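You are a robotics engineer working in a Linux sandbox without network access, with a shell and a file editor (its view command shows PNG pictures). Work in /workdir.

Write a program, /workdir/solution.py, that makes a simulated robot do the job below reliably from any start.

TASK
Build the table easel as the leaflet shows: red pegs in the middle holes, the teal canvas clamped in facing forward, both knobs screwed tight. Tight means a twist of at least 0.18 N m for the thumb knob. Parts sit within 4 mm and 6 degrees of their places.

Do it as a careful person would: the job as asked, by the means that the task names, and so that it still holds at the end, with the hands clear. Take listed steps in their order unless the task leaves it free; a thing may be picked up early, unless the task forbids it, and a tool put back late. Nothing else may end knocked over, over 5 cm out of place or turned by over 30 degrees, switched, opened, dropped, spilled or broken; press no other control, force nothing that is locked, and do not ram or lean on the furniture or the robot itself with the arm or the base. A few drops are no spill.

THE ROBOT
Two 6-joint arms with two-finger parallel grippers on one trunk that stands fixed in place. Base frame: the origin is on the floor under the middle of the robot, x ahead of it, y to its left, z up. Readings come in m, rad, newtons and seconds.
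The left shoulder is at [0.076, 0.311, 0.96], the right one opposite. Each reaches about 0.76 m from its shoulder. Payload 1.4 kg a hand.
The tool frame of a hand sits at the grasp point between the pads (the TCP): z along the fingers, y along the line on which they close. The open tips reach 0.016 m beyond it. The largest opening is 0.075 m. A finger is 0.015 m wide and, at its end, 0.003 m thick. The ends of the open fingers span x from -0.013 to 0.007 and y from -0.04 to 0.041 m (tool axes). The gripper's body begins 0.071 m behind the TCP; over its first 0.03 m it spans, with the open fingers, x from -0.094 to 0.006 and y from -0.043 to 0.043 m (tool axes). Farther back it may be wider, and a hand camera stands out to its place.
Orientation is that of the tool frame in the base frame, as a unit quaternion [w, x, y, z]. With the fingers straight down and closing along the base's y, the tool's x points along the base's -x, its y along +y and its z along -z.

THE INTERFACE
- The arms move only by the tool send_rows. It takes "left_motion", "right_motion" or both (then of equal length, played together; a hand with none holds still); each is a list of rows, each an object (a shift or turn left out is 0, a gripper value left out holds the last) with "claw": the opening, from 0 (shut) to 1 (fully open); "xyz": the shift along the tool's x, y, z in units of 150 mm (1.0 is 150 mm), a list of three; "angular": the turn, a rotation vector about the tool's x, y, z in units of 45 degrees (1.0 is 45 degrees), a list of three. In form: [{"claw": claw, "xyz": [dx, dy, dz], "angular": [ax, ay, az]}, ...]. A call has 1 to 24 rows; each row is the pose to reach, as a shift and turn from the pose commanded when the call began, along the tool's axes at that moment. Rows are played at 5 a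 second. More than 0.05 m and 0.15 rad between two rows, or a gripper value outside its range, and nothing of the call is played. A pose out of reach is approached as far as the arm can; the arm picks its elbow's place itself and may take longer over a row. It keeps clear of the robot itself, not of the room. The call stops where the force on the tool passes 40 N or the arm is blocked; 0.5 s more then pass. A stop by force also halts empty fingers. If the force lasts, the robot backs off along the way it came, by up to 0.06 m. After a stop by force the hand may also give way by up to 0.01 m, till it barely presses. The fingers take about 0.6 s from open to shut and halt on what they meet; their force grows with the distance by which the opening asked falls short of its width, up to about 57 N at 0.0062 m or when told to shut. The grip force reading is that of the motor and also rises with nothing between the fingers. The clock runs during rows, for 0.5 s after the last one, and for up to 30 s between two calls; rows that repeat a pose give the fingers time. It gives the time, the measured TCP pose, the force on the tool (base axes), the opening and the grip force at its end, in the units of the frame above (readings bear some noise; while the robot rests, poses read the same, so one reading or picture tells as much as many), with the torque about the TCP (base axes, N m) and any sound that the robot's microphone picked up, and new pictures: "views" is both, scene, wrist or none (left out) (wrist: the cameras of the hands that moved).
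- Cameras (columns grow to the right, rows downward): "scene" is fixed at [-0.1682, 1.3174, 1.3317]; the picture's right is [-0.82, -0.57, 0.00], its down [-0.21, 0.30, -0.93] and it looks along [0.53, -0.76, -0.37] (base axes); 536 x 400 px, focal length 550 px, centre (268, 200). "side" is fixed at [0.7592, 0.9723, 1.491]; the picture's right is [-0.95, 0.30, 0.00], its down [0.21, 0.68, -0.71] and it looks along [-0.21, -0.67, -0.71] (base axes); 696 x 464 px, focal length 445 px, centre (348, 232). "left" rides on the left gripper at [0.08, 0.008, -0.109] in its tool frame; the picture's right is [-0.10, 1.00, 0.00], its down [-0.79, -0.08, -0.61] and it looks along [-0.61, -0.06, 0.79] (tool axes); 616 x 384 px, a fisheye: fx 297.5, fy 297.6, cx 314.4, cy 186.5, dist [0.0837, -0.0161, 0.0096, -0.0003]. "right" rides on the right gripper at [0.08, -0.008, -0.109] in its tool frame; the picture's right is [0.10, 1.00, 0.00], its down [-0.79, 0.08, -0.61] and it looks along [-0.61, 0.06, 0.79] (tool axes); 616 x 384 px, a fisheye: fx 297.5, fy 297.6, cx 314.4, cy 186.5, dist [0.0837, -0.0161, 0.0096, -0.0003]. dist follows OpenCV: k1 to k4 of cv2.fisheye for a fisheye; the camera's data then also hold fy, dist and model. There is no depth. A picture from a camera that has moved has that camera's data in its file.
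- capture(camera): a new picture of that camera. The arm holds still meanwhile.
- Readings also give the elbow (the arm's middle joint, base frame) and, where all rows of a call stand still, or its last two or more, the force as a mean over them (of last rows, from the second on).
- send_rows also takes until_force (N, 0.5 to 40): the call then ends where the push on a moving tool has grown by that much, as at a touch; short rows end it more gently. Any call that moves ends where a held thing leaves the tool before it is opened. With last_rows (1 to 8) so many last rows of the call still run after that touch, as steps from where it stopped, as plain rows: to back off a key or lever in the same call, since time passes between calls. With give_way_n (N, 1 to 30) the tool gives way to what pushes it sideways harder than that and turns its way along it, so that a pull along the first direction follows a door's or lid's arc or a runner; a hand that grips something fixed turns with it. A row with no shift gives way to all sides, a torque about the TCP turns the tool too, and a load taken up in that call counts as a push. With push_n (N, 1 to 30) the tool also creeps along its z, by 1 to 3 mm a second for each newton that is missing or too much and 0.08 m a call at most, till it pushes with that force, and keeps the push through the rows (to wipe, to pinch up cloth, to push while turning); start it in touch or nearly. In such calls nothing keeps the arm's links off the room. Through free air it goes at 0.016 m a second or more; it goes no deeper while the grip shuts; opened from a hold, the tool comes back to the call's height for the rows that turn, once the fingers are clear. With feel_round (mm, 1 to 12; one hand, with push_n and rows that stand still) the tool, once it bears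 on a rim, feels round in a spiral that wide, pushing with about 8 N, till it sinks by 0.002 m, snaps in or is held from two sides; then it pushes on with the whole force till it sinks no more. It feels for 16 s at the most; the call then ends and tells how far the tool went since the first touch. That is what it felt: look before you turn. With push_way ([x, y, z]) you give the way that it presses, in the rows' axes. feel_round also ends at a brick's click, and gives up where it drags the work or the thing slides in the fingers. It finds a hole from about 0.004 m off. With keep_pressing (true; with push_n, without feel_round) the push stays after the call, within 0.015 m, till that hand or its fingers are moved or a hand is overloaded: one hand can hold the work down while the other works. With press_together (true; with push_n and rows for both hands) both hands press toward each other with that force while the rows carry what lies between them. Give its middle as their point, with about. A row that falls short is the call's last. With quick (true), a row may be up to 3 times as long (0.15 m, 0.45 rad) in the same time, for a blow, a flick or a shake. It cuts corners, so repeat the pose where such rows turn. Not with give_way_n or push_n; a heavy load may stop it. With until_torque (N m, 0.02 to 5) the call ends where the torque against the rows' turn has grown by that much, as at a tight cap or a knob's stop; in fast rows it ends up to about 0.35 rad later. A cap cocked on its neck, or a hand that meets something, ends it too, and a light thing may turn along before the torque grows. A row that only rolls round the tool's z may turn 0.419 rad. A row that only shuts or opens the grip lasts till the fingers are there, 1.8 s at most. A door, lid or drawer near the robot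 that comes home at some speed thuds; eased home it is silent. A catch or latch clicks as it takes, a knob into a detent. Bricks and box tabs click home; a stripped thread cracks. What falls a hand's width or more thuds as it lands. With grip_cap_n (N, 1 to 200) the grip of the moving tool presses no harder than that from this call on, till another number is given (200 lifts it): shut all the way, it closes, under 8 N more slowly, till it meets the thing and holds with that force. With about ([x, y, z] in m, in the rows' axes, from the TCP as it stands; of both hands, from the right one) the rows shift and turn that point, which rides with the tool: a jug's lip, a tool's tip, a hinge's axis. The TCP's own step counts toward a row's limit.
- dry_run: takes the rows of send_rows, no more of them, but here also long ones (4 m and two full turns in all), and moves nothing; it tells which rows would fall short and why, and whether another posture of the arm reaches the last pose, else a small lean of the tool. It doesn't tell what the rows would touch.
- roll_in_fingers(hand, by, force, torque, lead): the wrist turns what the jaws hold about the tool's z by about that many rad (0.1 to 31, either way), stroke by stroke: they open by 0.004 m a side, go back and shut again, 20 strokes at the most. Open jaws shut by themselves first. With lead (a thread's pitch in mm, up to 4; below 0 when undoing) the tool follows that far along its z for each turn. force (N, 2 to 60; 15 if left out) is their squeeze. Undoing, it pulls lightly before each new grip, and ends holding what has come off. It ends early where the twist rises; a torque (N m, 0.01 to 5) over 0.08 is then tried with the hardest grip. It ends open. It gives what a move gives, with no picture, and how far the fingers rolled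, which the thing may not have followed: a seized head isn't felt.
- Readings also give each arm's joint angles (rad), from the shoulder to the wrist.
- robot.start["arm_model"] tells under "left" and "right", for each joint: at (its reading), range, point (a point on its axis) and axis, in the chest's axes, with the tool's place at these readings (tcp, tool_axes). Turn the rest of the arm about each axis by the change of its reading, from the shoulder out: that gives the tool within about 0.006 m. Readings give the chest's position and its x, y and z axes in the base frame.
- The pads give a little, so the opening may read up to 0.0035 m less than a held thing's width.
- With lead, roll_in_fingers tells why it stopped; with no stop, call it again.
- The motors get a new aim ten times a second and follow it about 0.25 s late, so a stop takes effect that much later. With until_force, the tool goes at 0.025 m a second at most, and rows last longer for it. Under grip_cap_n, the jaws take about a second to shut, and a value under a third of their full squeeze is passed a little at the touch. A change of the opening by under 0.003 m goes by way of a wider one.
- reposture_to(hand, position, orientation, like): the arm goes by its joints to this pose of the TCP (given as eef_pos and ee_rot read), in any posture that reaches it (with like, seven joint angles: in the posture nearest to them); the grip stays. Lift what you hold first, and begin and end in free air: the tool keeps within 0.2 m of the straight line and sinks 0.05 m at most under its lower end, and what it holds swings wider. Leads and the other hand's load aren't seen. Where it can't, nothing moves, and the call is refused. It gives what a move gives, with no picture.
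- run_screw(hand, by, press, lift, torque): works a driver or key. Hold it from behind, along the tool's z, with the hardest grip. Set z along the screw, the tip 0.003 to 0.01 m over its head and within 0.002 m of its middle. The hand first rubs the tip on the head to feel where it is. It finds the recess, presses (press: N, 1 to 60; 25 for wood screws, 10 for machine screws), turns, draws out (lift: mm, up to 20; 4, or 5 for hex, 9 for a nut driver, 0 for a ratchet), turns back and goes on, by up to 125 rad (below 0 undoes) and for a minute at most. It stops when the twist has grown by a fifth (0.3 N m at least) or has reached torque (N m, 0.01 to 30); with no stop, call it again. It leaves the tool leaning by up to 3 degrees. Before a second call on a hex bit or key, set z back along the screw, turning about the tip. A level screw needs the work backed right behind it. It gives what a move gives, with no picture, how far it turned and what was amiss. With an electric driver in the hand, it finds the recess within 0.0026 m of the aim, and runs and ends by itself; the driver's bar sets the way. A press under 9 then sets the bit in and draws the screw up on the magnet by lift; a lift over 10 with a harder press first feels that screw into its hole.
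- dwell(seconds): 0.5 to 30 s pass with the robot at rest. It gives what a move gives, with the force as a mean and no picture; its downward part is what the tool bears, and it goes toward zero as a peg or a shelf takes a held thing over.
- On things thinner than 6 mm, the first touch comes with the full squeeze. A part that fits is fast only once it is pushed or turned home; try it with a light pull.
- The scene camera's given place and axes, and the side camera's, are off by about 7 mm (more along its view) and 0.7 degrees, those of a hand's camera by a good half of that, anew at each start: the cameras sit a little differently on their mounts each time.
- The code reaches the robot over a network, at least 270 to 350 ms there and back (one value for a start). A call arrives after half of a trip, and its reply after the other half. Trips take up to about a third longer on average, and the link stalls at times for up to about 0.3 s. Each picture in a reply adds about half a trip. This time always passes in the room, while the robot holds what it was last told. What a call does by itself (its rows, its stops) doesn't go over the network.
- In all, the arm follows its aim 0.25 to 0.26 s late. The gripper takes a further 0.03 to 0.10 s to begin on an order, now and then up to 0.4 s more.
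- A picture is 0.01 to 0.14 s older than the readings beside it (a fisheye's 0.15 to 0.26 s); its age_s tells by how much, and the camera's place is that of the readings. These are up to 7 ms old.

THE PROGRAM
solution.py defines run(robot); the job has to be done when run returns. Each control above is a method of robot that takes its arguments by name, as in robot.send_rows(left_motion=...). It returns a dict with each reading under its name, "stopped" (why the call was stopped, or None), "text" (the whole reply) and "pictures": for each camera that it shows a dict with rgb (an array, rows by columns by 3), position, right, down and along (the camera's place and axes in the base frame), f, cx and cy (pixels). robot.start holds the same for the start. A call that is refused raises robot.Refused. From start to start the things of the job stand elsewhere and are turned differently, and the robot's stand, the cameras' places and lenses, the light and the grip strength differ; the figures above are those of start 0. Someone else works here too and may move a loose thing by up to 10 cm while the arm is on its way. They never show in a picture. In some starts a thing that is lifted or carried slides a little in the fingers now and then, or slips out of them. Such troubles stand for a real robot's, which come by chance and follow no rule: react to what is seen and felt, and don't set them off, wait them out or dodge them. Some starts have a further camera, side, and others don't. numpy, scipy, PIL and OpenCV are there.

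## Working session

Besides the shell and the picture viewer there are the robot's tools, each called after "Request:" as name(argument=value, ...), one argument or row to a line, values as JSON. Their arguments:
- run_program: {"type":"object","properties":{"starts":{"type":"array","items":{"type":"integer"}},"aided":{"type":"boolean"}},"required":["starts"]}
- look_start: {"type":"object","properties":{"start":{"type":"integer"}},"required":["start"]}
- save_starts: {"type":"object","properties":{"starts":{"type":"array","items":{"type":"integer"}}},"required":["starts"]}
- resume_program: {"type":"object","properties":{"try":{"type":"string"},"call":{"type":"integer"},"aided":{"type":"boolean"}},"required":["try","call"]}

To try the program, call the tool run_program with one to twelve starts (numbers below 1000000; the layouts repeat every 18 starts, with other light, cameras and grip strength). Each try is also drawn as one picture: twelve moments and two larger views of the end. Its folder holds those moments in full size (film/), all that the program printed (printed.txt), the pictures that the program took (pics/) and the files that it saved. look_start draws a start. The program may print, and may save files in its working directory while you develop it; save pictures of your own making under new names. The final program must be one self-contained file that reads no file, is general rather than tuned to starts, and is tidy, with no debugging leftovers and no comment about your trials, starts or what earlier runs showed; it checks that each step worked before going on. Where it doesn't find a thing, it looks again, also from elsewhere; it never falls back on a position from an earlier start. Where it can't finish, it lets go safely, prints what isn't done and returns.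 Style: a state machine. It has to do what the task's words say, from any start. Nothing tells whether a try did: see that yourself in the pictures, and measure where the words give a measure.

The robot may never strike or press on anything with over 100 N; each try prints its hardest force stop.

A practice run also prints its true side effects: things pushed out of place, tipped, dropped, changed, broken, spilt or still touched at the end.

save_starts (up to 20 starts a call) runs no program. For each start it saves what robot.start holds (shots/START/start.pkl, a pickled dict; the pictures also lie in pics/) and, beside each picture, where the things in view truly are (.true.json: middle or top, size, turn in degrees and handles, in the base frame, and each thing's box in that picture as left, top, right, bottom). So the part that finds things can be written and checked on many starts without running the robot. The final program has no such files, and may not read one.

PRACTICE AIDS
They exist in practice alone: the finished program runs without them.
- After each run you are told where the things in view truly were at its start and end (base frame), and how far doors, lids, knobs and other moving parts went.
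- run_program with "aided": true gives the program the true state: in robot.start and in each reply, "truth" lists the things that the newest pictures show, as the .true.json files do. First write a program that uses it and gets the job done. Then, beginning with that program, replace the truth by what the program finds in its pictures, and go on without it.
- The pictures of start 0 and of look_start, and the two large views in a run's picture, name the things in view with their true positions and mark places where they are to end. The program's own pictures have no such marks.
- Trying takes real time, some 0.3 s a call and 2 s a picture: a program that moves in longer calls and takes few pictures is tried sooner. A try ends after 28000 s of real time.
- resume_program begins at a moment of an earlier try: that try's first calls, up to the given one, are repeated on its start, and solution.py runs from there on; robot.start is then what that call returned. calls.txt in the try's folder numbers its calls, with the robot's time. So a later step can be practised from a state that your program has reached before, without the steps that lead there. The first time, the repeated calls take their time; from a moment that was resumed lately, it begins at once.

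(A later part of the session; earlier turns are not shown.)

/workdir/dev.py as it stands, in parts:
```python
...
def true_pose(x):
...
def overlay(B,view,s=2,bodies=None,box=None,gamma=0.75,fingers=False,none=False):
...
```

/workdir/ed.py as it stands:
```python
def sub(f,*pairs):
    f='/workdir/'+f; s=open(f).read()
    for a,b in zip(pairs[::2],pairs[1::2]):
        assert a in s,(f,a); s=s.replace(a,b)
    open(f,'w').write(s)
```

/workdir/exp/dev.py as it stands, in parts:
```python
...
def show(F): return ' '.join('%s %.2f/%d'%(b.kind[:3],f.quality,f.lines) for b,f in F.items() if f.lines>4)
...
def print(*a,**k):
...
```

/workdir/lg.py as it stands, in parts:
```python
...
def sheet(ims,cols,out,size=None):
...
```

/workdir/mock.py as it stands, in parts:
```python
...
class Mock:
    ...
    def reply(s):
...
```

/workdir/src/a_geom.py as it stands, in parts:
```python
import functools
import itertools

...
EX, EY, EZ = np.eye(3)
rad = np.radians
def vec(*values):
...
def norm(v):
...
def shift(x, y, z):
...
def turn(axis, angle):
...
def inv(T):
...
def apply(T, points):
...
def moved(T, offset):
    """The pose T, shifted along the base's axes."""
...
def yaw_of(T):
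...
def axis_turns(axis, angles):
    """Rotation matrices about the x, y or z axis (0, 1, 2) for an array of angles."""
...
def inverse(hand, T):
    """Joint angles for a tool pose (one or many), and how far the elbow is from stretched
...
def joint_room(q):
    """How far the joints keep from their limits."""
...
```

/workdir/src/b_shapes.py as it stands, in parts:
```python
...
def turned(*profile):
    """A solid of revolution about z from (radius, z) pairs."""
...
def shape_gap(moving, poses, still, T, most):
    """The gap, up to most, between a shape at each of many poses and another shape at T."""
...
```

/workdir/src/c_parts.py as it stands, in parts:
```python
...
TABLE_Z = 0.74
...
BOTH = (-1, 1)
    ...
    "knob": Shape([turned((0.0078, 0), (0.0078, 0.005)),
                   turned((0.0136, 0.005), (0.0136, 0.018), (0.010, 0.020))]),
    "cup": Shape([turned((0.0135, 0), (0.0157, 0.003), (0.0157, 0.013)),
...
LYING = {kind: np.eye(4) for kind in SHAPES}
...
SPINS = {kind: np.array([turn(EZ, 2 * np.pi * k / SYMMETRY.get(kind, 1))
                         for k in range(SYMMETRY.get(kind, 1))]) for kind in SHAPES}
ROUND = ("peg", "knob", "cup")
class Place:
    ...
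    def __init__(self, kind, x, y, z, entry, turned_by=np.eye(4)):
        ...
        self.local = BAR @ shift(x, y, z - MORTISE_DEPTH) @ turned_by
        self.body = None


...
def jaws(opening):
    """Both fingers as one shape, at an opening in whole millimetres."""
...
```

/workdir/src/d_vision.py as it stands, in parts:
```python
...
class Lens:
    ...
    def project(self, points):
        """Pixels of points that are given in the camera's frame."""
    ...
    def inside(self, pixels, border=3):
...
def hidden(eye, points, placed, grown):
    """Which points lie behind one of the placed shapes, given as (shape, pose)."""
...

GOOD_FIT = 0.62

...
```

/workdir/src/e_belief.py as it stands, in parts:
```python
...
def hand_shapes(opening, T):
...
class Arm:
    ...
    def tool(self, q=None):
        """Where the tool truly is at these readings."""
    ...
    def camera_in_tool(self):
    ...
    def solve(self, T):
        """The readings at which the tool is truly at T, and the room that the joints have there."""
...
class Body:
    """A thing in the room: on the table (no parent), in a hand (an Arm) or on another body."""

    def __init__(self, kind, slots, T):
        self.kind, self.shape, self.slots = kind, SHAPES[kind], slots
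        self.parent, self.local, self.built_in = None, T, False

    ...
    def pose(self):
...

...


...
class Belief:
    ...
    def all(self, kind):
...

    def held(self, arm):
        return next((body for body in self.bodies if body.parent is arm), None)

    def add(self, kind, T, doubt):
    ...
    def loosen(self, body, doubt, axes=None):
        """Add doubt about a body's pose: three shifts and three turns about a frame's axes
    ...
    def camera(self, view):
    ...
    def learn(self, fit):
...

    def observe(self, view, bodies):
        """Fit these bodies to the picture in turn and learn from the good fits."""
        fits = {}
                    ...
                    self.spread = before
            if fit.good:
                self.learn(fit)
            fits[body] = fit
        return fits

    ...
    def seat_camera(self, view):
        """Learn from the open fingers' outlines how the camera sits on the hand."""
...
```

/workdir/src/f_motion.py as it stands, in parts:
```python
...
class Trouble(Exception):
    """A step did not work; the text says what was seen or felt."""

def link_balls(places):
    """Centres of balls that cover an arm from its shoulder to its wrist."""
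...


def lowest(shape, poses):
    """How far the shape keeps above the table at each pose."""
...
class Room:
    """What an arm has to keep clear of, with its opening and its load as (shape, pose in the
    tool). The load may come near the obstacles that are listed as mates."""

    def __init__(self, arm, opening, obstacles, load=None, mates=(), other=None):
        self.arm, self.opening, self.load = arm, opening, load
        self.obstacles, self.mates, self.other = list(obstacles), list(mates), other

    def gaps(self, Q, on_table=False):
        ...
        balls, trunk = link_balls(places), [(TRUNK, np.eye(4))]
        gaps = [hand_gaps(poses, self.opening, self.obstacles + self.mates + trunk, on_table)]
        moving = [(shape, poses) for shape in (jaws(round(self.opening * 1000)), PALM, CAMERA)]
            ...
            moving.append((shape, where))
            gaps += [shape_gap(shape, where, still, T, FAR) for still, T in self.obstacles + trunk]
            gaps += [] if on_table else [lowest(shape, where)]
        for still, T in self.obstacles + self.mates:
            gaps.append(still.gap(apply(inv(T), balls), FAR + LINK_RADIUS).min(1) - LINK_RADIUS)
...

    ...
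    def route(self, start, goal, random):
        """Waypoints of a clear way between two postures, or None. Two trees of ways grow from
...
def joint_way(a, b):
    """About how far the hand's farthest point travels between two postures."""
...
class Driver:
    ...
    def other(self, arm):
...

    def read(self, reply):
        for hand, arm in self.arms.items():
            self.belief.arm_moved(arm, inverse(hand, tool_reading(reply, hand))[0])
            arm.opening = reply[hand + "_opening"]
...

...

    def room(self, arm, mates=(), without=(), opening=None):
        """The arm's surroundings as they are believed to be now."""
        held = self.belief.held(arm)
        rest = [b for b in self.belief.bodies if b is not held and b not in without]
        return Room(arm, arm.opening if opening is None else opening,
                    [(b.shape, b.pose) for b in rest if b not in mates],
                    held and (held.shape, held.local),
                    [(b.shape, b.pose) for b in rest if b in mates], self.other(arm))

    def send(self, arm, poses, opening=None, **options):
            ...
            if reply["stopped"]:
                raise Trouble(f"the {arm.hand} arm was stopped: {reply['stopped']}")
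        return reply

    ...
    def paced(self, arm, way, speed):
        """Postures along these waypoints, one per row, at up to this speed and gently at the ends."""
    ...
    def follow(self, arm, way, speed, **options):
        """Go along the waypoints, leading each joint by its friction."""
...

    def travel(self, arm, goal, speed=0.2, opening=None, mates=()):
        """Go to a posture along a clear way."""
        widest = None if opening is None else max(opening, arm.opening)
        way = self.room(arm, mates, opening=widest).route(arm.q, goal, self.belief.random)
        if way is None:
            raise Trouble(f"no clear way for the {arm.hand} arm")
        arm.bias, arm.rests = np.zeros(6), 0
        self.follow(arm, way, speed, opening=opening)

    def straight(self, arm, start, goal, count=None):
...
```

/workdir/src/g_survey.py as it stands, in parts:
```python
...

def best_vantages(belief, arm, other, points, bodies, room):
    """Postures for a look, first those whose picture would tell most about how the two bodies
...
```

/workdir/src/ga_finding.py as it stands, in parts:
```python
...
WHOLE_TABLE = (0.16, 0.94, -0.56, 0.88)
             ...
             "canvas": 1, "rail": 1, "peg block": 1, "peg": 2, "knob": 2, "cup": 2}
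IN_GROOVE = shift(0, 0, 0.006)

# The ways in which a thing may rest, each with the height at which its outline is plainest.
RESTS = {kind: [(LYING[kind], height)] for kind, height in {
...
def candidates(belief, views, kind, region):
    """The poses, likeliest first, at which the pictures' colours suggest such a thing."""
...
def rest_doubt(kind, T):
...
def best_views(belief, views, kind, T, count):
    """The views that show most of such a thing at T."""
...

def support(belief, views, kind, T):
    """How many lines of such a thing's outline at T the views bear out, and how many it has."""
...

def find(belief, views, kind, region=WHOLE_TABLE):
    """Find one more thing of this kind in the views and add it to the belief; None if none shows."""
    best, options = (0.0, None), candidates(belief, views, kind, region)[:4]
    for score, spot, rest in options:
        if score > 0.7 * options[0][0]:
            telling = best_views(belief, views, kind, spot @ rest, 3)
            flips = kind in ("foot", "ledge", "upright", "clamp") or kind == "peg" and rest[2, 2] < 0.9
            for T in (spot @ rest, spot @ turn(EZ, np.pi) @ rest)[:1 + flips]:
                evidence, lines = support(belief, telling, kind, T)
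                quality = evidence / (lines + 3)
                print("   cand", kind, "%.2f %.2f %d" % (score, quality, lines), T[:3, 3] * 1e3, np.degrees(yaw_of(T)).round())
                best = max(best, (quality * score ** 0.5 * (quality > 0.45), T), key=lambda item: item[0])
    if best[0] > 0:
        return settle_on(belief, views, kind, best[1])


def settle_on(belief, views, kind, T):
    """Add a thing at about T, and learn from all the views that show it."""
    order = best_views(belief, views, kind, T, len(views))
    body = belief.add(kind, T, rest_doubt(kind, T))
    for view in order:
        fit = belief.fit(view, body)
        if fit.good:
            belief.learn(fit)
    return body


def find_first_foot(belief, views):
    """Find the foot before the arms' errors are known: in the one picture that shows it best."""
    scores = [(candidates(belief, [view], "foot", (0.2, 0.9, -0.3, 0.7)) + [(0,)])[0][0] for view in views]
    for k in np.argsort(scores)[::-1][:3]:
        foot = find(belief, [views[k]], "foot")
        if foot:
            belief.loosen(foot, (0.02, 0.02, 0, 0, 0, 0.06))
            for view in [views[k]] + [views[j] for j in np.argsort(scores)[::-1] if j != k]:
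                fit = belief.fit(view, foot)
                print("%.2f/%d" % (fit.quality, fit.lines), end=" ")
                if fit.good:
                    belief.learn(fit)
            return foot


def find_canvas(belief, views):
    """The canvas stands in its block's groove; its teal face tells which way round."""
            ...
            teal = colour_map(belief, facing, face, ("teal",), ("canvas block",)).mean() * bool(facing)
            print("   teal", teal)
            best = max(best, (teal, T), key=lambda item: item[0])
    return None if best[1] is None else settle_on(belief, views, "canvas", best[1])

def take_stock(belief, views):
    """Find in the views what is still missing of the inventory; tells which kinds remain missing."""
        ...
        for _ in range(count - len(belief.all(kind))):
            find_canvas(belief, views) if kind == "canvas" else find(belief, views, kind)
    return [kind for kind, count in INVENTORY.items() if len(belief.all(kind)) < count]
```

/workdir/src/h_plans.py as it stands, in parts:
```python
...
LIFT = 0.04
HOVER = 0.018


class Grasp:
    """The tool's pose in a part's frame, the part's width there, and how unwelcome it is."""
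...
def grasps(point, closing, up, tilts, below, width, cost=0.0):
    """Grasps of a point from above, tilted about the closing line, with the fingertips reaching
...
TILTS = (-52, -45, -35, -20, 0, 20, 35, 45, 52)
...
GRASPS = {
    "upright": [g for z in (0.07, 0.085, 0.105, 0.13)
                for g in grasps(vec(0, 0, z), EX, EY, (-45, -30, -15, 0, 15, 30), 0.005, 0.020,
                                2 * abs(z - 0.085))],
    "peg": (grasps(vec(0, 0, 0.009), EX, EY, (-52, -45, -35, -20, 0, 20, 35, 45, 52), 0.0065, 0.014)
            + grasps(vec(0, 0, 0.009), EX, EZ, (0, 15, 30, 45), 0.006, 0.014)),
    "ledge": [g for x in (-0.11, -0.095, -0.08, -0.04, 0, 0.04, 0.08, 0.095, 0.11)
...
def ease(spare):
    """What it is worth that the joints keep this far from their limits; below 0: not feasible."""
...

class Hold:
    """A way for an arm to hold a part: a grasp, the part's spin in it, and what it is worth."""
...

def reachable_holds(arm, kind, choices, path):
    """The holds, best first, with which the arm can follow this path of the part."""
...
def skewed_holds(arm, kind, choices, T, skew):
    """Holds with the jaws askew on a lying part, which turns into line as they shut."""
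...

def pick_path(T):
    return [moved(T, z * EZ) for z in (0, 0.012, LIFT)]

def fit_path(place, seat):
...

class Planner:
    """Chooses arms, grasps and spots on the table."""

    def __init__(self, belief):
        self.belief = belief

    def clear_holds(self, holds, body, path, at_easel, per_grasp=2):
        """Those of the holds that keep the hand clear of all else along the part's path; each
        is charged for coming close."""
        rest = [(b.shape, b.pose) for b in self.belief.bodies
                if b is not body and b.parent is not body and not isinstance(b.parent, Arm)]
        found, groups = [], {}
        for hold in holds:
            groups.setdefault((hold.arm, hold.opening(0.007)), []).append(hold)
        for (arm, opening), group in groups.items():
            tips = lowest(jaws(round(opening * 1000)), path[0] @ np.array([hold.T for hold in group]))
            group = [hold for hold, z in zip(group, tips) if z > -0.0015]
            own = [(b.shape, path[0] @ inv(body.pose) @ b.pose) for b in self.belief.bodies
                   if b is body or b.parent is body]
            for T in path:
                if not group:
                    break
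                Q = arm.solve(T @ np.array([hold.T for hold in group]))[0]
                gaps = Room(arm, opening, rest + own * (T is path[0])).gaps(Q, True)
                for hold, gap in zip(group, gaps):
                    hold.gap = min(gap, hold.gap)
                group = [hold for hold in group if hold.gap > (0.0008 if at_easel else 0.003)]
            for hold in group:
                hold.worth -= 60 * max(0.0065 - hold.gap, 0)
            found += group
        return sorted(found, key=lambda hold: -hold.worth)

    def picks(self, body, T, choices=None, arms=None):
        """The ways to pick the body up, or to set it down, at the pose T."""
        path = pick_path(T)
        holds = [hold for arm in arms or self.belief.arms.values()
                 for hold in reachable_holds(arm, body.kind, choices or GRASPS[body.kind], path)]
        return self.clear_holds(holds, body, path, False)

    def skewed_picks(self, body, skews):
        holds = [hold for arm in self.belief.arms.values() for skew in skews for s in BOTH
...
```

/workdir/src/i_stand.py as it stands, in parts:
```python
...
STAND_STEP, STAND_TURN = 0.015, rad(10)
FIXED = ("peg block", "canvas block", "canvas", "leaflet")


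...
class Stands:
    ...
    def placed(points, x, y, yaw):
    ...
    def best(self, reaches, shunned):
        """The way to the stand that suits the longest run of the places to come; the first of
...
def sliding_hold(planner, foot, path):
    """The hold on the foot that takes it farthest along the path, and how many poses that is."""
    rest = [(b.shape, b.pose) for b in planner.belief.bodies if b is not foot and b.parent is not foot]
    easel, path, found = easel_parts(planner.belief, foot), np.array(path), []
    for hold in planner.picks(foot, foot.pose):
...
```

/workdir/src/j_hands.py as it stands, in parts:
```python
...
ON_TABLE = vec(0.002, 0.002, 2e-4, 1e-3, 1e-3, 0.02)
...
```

```bash
cd /workdir && mkdir -p old && cp -r src old/src6 && python3 - <<'EOF'
from ed import sub
sub('src/a_geom.py','import functools\n','import collections\nimport enum\nimport functools\n')
sub('src/c_parts.py','''turned((0.0136, 0.005), (0.0136, 0.018), (0.010, 0.020))]),''','''turned((0.0136, 0.005), (0.0136, 0.0175), (0.009, 0.0193), (0.003, 0.020))]),''',
'''        self.body = None
''','''        self.body, self.done = None, False
''')
sub('src/e_belief.py','''self.parent, self.local, self.built_in = None, T, False''','''self.parent, self.local, self.missed = None, T, 0''',
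'''    """A thing in the room: on the table (no parent), in a hand (an Arm) or on another body."""''','''    """A thing in the room: on the table (no parent), in a hand (an Arm) or on another body.
    missed counts the pictures in a row that should have shown it and did not."""''',
'''    def observe(self, view, bodies):
        """Fit these bodies to the picture in turn and learn from the good fits."""''','''    def observe(self, view, bodies, needed=None):
        """Fit these bodies to the picture in turn and learn from the good fits; for the needed
        one, a fair fit will do."""''',
'''            if fit.good:
                self.learn(fit)
            fits[body] = fit
''','''            if fit.good or body is needed and fit.quality > FAIR_FIT:
                self.learn(fit)
                body.missed = 0
            elif fit.lines > 15 and fit.quality < NO_FIT:
                body.missed += 1
            fits[body] = fit
''')
sub('src/d_vision.py','GOOD_FIT = 0.62','GOOD_FIT, FAIR_FIT, NO_FIT = 0.62, 0.47, 0.27')
sub('src/f_motion.py','''def link_balls(''','''class Stopped(Trouble):
    """A move ended early: on a force, on a torque or because the arm was blocked."""


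def link_balls(''',
'''    def read(self, reply):
''','''    def read(self, reply):
        self.reply = reply
''',
'''                raise Trouble(f"the {arm.hand} arm was stopped: {reply['stopped']}")''','''                raise Stopped(reply["stopped"].split(";")[0])''',
'''    def travel(self, arm, goal, speed=0.2, opening=None, mates=()):
        """Go to a posture along a clear way."""
        widest = None if opening is None else max(opening, arm.opening)
        way = self.room(arm, mates, opening=widest).route(arm.q, goal, self.belief.random)
        if way is None:
            raise Trouble(f"no clear way for the {arm.hand} arm")
        arm.bias, arm.rests = np.zeros(6), 0
        self.follow(arm, way, speed, opening=opening)
''','''    def travel(self, arm, goal, speed=0.2, opening=None):
        """Go to a posture along a clear way. If the arm is stopped, it steps back and tries
        once more, slowly."""
        widest = None if opening is None else max(opening, arm.opening)
        for last_try in (False, True):
            way = self.room(arm, opening=widest).route(arm.q, goal, self.belief.random)
            if way is None:
                raise Trouble(f"no clear way for the {arm.hand} arm")
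            arm.bias, arm.rests = np.zeros(6), 0
            try:
                self.follow(arm, way, 0.08 if last_try else speed, opening=opening)
                return
            except Stopped:
                Q = np.vstack([way[0], self.paced(arm, way, 0.1)])
                here = np.argmin(joint_way(Q, arm.q))
                self.follow(arm, [arm.q, *Q[max(here - 4, 0):here + 1][::-1]], 0.08)
                if last_try:
                    raise
''',
'''    def room(self, arm, mates=(), without=(), opening=None):
        """The arm's surroundings as they are believed to be now."""
        held = self.belief.held(arm)
        rest = [b for b in self.belief.bodies if b is not held and b not in without]
        return Room(arm, arm.opening if opening is None else opening,
                    [(b.shape, b.pose) for b in rest if b not in mates],
                    held and (held.shape, held.local),
                    [(b.shape, b.pose) for b in rest if b in mates], self.other(arm))
''','''    def room(self, arm, opening=None):
        """The arm's surroundings as they are believed to be now."""
        held = self.belief.held(arm)
        return Room(arm, arm.opening if opening is None else opening, self.belief.placed(without=[held]),
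                    held and (held.shape, held.local), self.other(arm))
''',
'''    tool). The load may come near the obstacles that are listed as mates."""

    def __init__(self, arm, opening, obstacles, load=None, mates=(), other=None):
        self.arm, self.opening, self.load = arm, opening, load
        self.obstacles, self.mates, self.other = list(obstacles), list(mates), other
''','''    tool)."""

    def __init__(self, arm, opening, obstacles, load=None, other=None):
        self.arm, self.opening, self.load = arm, opening, load
        self.obstacles, self.other = list(obstacles), other
''','self.obstacles + self.mates + trunk','self.obstacles + trunk','in self.obstacles + self.mates:','in self.obstacles:')
sub('src/e_belief.py','''    def held(self, arm):''','''    def placed(self, without=()):
        """The bodies as (shape, pose), but for these and what they carry."""
        return [(body.shape, body.pose) for body in self.bodies
                if body not in without and (body.parent is None or body.parent not in without)]

    def held(self, arm):''')

# finding: poses are found first, then given to a body
sub('src/ga_finding.py','''def find(belief, views, kind, region=WHOLE_TABLE):
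    """Find one more thing of this kind in the views and add it to the belief; None if none shows."""
''','''def find(belief, views, kind, region=WHOLE_TABLE):
    """The pose of one more thing of this kind that the views show on the table, or None."""
    if kind == "canvas":
        return find_canvas(belief, views)
''','''                print("   cand", kind, "%.2f %.2f %d" % (score, quality, lines), T[:3, 3] * 1e3, np.degrees(yaw_of(T)).round())
''','''                print("   cand", kind, "%.2f %.2f %d" % (score, quality, lines), T[:3, 3] * 1e3, np.degrees(yaw_of(T)).round())  #D
''','''    if best[0] > 0:
        return settle_on(belief, views, kind, best[1])


def settle_on(belief, views, kind, T):
    """Add a thing at about T, and learn from all the views that show it."""
    order = best_views(belief, views, kind, T, len(views))
    body = belief.add(kind, T, rest_doubt(kind, T))
    for view in order:
        fit = belief.fit(view, body)
        if fit.good:
            belief.learn(fit)
    return body
''','''    return best[1]


def learn_from(belief, views, body):
    for view in views:
        fit = belief.fit(view, body)
        if fit.good:
            belief.learn(fit)


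def settle_on(belief, views, kind, T):
    """Add a thing at about T, and learn from all the views that show it."""
    order = best_views(belief, views, kind, T, len(views))
    learn_from(belief, order, belief.add(kind, T, rest_doubt(kind, T)))
''','''        foot = find(belief, [views[k]], "foot")
        if foot:
            belief.loosen(foot, (0.02, 0.02, 0, 0, 0, 0.06))
            for view in [views[k]] + [views[j] for j in np.argsort(scores)[::-1] if j != k]:
                fit = belief.fit(view, foot)
                print("%.2f/%d" % (fit.quality, fit.lines), end=" ")
                if fit.good:
                    belief.learn(fit)
            return foot
''','''        T = find(belief, [views[k]], "foot")
        if T is not None:
            settle_on(belief, [views[k]], "foot", T)
            foot = belief.all("foot")[0]
            belief.loosen(foot, (0.02, 0.02, 0, 0, 0, 0.06))
            learn_from(belief, [views[k]] + [views[j] for j in np.argsort(scores)[::-1] if j != k], foot)
            return foot
    return None
''','''            print("   teal", teal)
''','''            print("   teal", teal)  #D
''','''    return None if best[1] is None else settle_on(belief, views, "canvas", best[1])''','''    return best[1]''',
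'''            find_canvas(belief, views) if kind == "canvas" else find(belief, views, kind)
''','''            T = find(belief, views, kind)
            if T is not None:
                settle_on(belief, views, kind, T)
''')
EOF
cat > t.py <<'EOF'
exec(open("sv.py").read())
np.set_printoptions(precision=1,suppress=True,linewidth=200)
B,V,th,st=survey_data('019_start6')
for v in V[:2]: B.seat_camera(v)
t=time.time(); print(take_stock(B,V),time.time()-t); print(compare(B,th))
x=[x for x in th if x['name']=='peg block'][0]; print(x)
T=true_pose(x); b=B.add('peg block',T,ON_TABLE)
ims=[]
for v in best_views(B,V,'peg block',T,4):
    p=v.project(apply(inv(B.camera(v)),b.middle)); print(show({b:B.fit(v,b)})); im=np.pad(overlay(B,v,3),((200,200),(200,200),(0,0))); u=(p*3).astype(int); ims.append(im[u[1]:u[1]+400,u[0]:u[0]+400])
sheet(ims,4,'tmp/a.png')
EOF
export OMP_NUM_THREADS=1 OPENBLAS_NUM_THREADS=1; python3 t.py | tail -22
```

```text
   cand canvas block 0.82 0.62 298 [560.   23.2 740. ] -92.0
   teal 0.32684836
   teal 0.0
   cand rail 0.87 0.91 227 [300. 264. 740.] 77.0
   cand peg block 0.60 0.34 146 [ 526. -168.  740.] 39.0
   cand peg 0.87 0.68 48 [ 520. -196.  766.] 0.0
   cand peg 0.85 0.84 68 [441.9 -79.4 747. ] 108.0
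   cand peg 0.85 0.36 65 [438.1 -80.6 747. ] -72.0
   cand peg 0.87 0.68 48 [ 520. -196.  766.] 0.0
   cand knob 0.83 0.91 54 [688. 108. 740.] 0.0
   cand knob 0.75 0.80 56 [382.  18. 740.] 0.0
   cand knob 0.75 0.80 56 [382.  18. 740.] 0.0
   cand cup 0.74 0.89 46 [318.  76. 740.] 0.0
   cand cup 0.65 0.83 45 [314. -18. 740.] 0.0
   cand cup 0.65 0.87 46 [314. -20. 740.] 0.0
['peg block'] 31.877942323684692
foo 0/0 upr 4/0 peg 3/0 cup 3/0 upr 4/0 peg 4/2 cup 3/0 led 5/0 can 1/1 cla 1/0 rai 3/1 kno 2/0 kno 1/0 peg block MISSING can 2/1 lea 1/2
{'name': 'peg block', 'centre': [0.545, -0.166, 0.753], 'size': [0.084, 0.032, 0.026], 'yaw': -121.0, 'tilt': 0, 'foot_top_z': [0.74, 0.766]}
peg 0.57/30


peg 0.55/44
```

View /workdir/tmp/a.png

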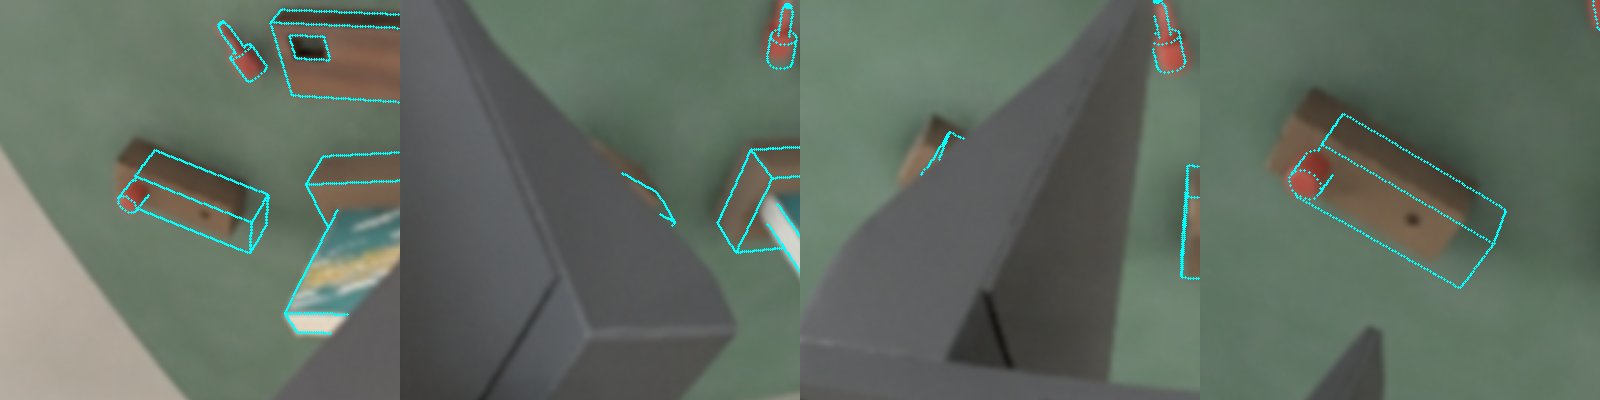

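```bash
cd /workdir && python3 - <<'EOF'
from ed import sub
s=open('src/ga_finding.py').read()
a=s.index('    best, options = (0.0, None), candidates'); b=s.index('def learn_from')
s=s[:a]+'''    best, options = (0.0, None), candidates(belief, views, kind, region)[:4]
    for yaws in ([0], [-0.35, -0.17, 0.17, 0.35]):
        for score, spot, rest in options if best[1] is None else []:
            if score > 0.7 * options[0][0]:
                telling = best_views(belief, views, kind, spot @ rest, 3)
                flips = kind in ("foot", "ledge", "upright", "clamp") or kind == "peg" and rest[2, 2] < 0.9
                for yaw, flip in itertools.product(yaws, (0, np.pi)[:1 + flips]):
                    T = spot @ turn(EZ, yaw + flip) @ rest
                    evidence, lines = support(belief, telling, kind, T, rest_doubt(kind, T))
                    quality = evidence / (lines + 3)
                    print("   cand", kind, "%.2f %.2f %d" % (score, quality, lines), T[:3, 3] * 1e3, np.degrees(yaw_of(T)).round())  #D
                    best = max(best, (quality * score ** 0.5 * (quality > 0.45), T), key=lambda item: item[0])
    return best[1]


def find_on_easel(belief, views, place, depths):
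    """The pose at which the views show a part on its way into this place, or None."""
    seat, best = belief.all("foot")[0].pose @ place.local, (FAIR_FIT, None)
    for depth in depths:
        T = seat @ shift(0, 0, depth)
        evidence, lines = support(belief, views, place.kind, T, ON_EASEL)
        print("   on easel", place.kind, "%.0f %.2f %d" % (depth * 1e3, evidence / (lines + 3), lines))  #D
        best = max(best, (evidence / (lines + 3), T), key=lambda item: item[0])
    return best[1]


'''+s[b:]
open('src/ga_finding.py','w').write(s)
sub('src/ga_finding.py','''def support(belief, views, kind, T):''','''def support(belief, views, kind, T, doubt):''','''    body = belief.add(kind, T, rest_doubt(kind, T))
    fits =''','''    body = belief.add(kind, T, doubt)
    fits =''','IN_GROOVE = shift(0, 0, 0.006)\n','IN_GROOVE = shift(0, 0, 0.006)\nON_EASEL = vec(0.002, 0.002, 0.003, 0.02, 0.02, 0.015)\n')

sub('src/g_survey.py','''def best_vantages(''','''def shown(arm, q, points, placed):
    """How well the arm's camera would show each of these points on the table from a posture."""
    T = arm.tool(q)
    camera = T @ arm.camera_in_tool()
    seen = apply(inv(camera), points)
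    free = ~hidden(camera[:3, 3], points, placed + hand_shapes(arm.opening, T), 0.008)
    distance = np.linalg.norm(seen, axis=1)
    steep = (camera[2, 3] - TABLE_Z) / distance
    return arm.lens.inside(arm.lens.project(seen), 20) * free * np.minimum(0.42 * steep / distance, 1)


def best_vantages(''')

s=open('src/h_plans.py').read()
s=s[:s.index('class Planner:')]+'''class Planner:
    """Chooses arms, grasps and spots on the table. Holds that have failed are worth less."""

    def __init__(self, belief):
        self.belief, self.failed = belief, collections.Counter()

    def clear_holds(self, holds, body, path, least_gap, ignored=()):
        """Those of the holds that keep the hand clear of all else along the part's path; each
        is charged for coming close."""
        rest = self.belief.placed([body, *ignored, *self.belief.arms.values()])
        own = [(shape, path[0] @ inv(body.pose) @ b.pose) for b in self.belief.bodies
               if b is body or b.parent is body for shape in [b.shape]]
        found, groups = [], {}
        for hold in holds:
            groups.setdefault((hold.arm, hold.opening(0.007)), []).append(hold)
        for (arm, opening), group in groups.items():
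            tips = lowest(jaws(round(opening * 1000)), path[0] @ np.array([hold.T for hold in group]))
            group = [hold for hold, z in zip(group, tips) if z > -0.0015]
            for T in path:
                if not group:
                    break
                Q = arm.solve(T @ np.array([hold.T for hold in group]))[0]
                gaps = Room(arm, opening, rest + own * (T is path[0])).gaps(Q, True)
                for hold, gap in zip(group, gaps):
                    hold.gap = min(gap, hold.gap)
                group = [hold for hold in group if hold.gap > least_gap]
            for hold in group:
                hold.worth -= 60 * max(0.0065 - hold.gap, 0) + 0.25 * self.failed[body, arm, hold.grasp]
            found += group
        return sorted(found, key=lambda hold: -hold.worth)

    def holds_along(self, body, path, least_gap, choices=None, arms=None, ignored=()):
        holds = [hold for arm in arms or self.belief.arms.values()
                 for hold in reachable_holds(arm, body.kind, choices or GRASPS[body.kind], path)]
        return self.clear_holds(holds, body, path, least_gap, ignored)

    def picks(self, body, T, **options):
        """The ways to pick the body up, or to set it down, at the pose T."""
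        return self.holds_along(body, pick_path(T), 0.003, **options)

    def fittings(self, body, place, **options):
        """The ways to hold the body while it goes into its place."""
        seat = self.belief.all("foot")[0].pose @ place.local
        return self.holds_along(body, fit_path(place, seat), 0.0008, **options)

    def all_picks(self, body, ignored=()):
        """The ways to pick the body up where it is; if none is easy, also those with the jaws askew."""
        picks = self.picks(body, body.pose, ignored=ignored)
        if body.pose[2, 2] > 0.9 and body.kind in ROUND or best_worth(picks) > 0.7 and body.kind != "canvas":
            return picks
        holds = [hold for arm in self.belief.arms.values() for skew in SKEWS for s in BOTH
                 for hold in skewed_holds(arm, body.kind, GRASPS[body.kind], body.pose, s * skew)]
        picks += self.clear_holds(holds, body, pick_path(body.pose), 0.003, ignored)
        return sorted(picks, key=lambda hold: -hold.worth)

    def movable(self, body):
        """The things on the table, other than this body, that may be put elsewhere."""
        return [b for b in self.belief.bodies if b is not body and b.parent is None and b.kind not in FIXED]

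    def blockers(self, body, hold):
        """The movable things that stand in the way of a pick."""
        Q = hold.arm.solve(np.array(pick_path(body.pose)) @ hold.T)[0]
        return [other for other in self.movable(body) if Room(
            hold.arm, hold.opening(0.007), [(b.shape, b.pose) for b in self.belief.bodies
                                            if b is other or b.parent is other]).gaps(Q, True).min() < hold.gap - 1e-4]

    @staticmethod
    def pairs(picks, ends):
        """Picks that suit one of the holds at the other end, best first, with what both are worth."""
        best = {(hold.arm, hold.grasp): hold.worth for hold in ends[::-1]}
        found = [(min(pick.worth, best[pick.arm, pick.grasp]) + 0.2 * (pick.worth + best[pick.arm, pick.grasp]), pick)
                 for pick in picks if (pick.arm, pick.grasp) in best]
        return sorted(found, key=lambda item: -item[0])

    def free_spots(self, body, keep_out, count=2500):
        """Poses at which the body would lie on the table with room all round, and that room."""
        random, table = self.belief.random, self.belief.table
        poses = np.tile(np.eye(4), (count, 1, 1))
        poses[:, :3, :3] = axis_turns(2, random.uniform(-np.pi, np.pi, count))
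        poses[:, :3, 3] = random.uniform((0.22, -0.45, TABLE_Z), (0.72, 0.7, TABLE_Z), (count, 3))
        poses = poses @ LYING[body.kind]
        corners = body.shape.corners @ poses[:, :3, :3].transpose(0, 2, 1) + poses[:, None, :3, 3]
        poses = poses[table.depth(corners).max(1) < -0.025]
        room = np.full(len(poses), 0.05)
        for shape, T in self.belief.placed([body]) + list(keep_out):
            room = np.minimum(room, shape_gap(body.shape, poses, shape, T, 0.05))
            poses, room = poses[room > 0.015], room[room > 0.015]
        return poses, room

    @staticmethod
    def reach_at(kind, spots, holds):
        """For each spot, the worth of the best of these holds there, by the arms' reach alone."""
        worth = np.full(len(spots), -1.0)
        best = {(hold.arm, hold.grasp): hold.worth for hold in holds[::-1]}
        for (arm, grasp), value in best.items():
            tools = SPINS[kind] @ grasp.T
            vertical = (LYING[kind] @ tools)[:, 2]
            tools = tools[(np.abs(vertical[:, 1]) < 0.2) & (vertical[:, 2] < 0.1)]
            if len(tools):
                spare = nominal_spare(arm.hand, spots[:, None] @ tools).max(1)
                worth = np.maximum(worth, np.minimum(ease(spare) - grasp.cost, value))
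        return worth

    def stopover(self, body, picks, uses, keep_out=()):
        """A pick and a spot on the table from which the body can be taken up again with one of
        the holds that are of use, as (worth, pick, spot); None if there is none."""
        spots, room = self.free_spots(body, keep_out)
        worth = np.minimum(self.reach_at(body.kind, spots, picks), self.reach_at(body.kind, spots, uses))
        far = np.linalg.norm(spots[:, :3, 3] - body.pose[:3, 3], axis=1)
        found, choices = [], list({hold.grasp: None for hold in picks + uses})
        for k in np.argsort(-(worth + 4 * room - 0.1 * far))[:min(40, np.sum(worth > 0))]:
            there = self.picks(body, spots[k], choices=choices)
            before, after = self.pairs(picks, there), self.pairs(there, uses)
            if before and after:
                found.append((min(before[0][0], after[0][0]) + 4 * room[k] - 0.2, before[0][1], spots[k]))
            if len(found) == 4:
                break
        return max(found, key=lambda item: item[0], default=None)
'''
open('src/h_plans.py','w').write(s)
sub('src/h_plans.py','''        own = [(shape, path[0] @ inv(body.pose) @ b.pose) for b in self.belief.bodies
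               if b is body or b.parent is body for shape in [b.shape]]''','''        own = [(b.shape, path[0] @ inv(body.pose) @ b.pose) for b in self.belief.bodies
               if b is body or b.parent is body]''',
'''HOVER = 0.018
''','''HOVER = 0.018
SKEWS = rad((8, 16, 24))
FIXED = ("peg block", "canvas block", "canvas", "leaflet")
''',
'''    "peg": (grasps(vec(0, 0, 0.009), EX, EY, (-52, -45, -35, -20, 0, 20, 35, 45, 52), 0.0065, 0.014)
''','''    "peg": (grasps(vec(0, 0, 0.009), EX, EY, TILTS, 0.0065, 0.014)
            + grasps(vec(0, 0, -0.002), EZ, EY, (0, 20, 35, 45, 52), 0.0065, 0.036, 0.2)
''',
'''class Hold:''','''def nominal_spare(hand, poses):
    """The room that the joints have at these poses of the tool, leaving the arm's errors aside."""
    q, bend = inverse(hand, poses)
    return np.minimum(joint_room(q), bend - 0.1)


class Hold:''',
'''def reachable_holds(''','''def best_worth(holds):
    return max((hold.worth for hold in holds), default=-1.0)


def reachable_holds(''',
'''def pick_path(T):
    return [moved(T, z * EZ) for z in (0, 0.012, LIFT)]''','''def pick_path(T, way=EZ):
    return [moved(T, z * way) for z in (0, 0.012, LIFT)]''')
sub('src/i_stand.py','''FIXED = ("peg block", "canvas block", "canvas", "leaflet")
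''','','''    rest = [(b.shape, b.pose) for b in planner.belief.bodies if b is not foot and b.parent is not foot]
''','''    rest = planner.belief.placed([foot])
''')
EOF
```

```text
(no output)
```

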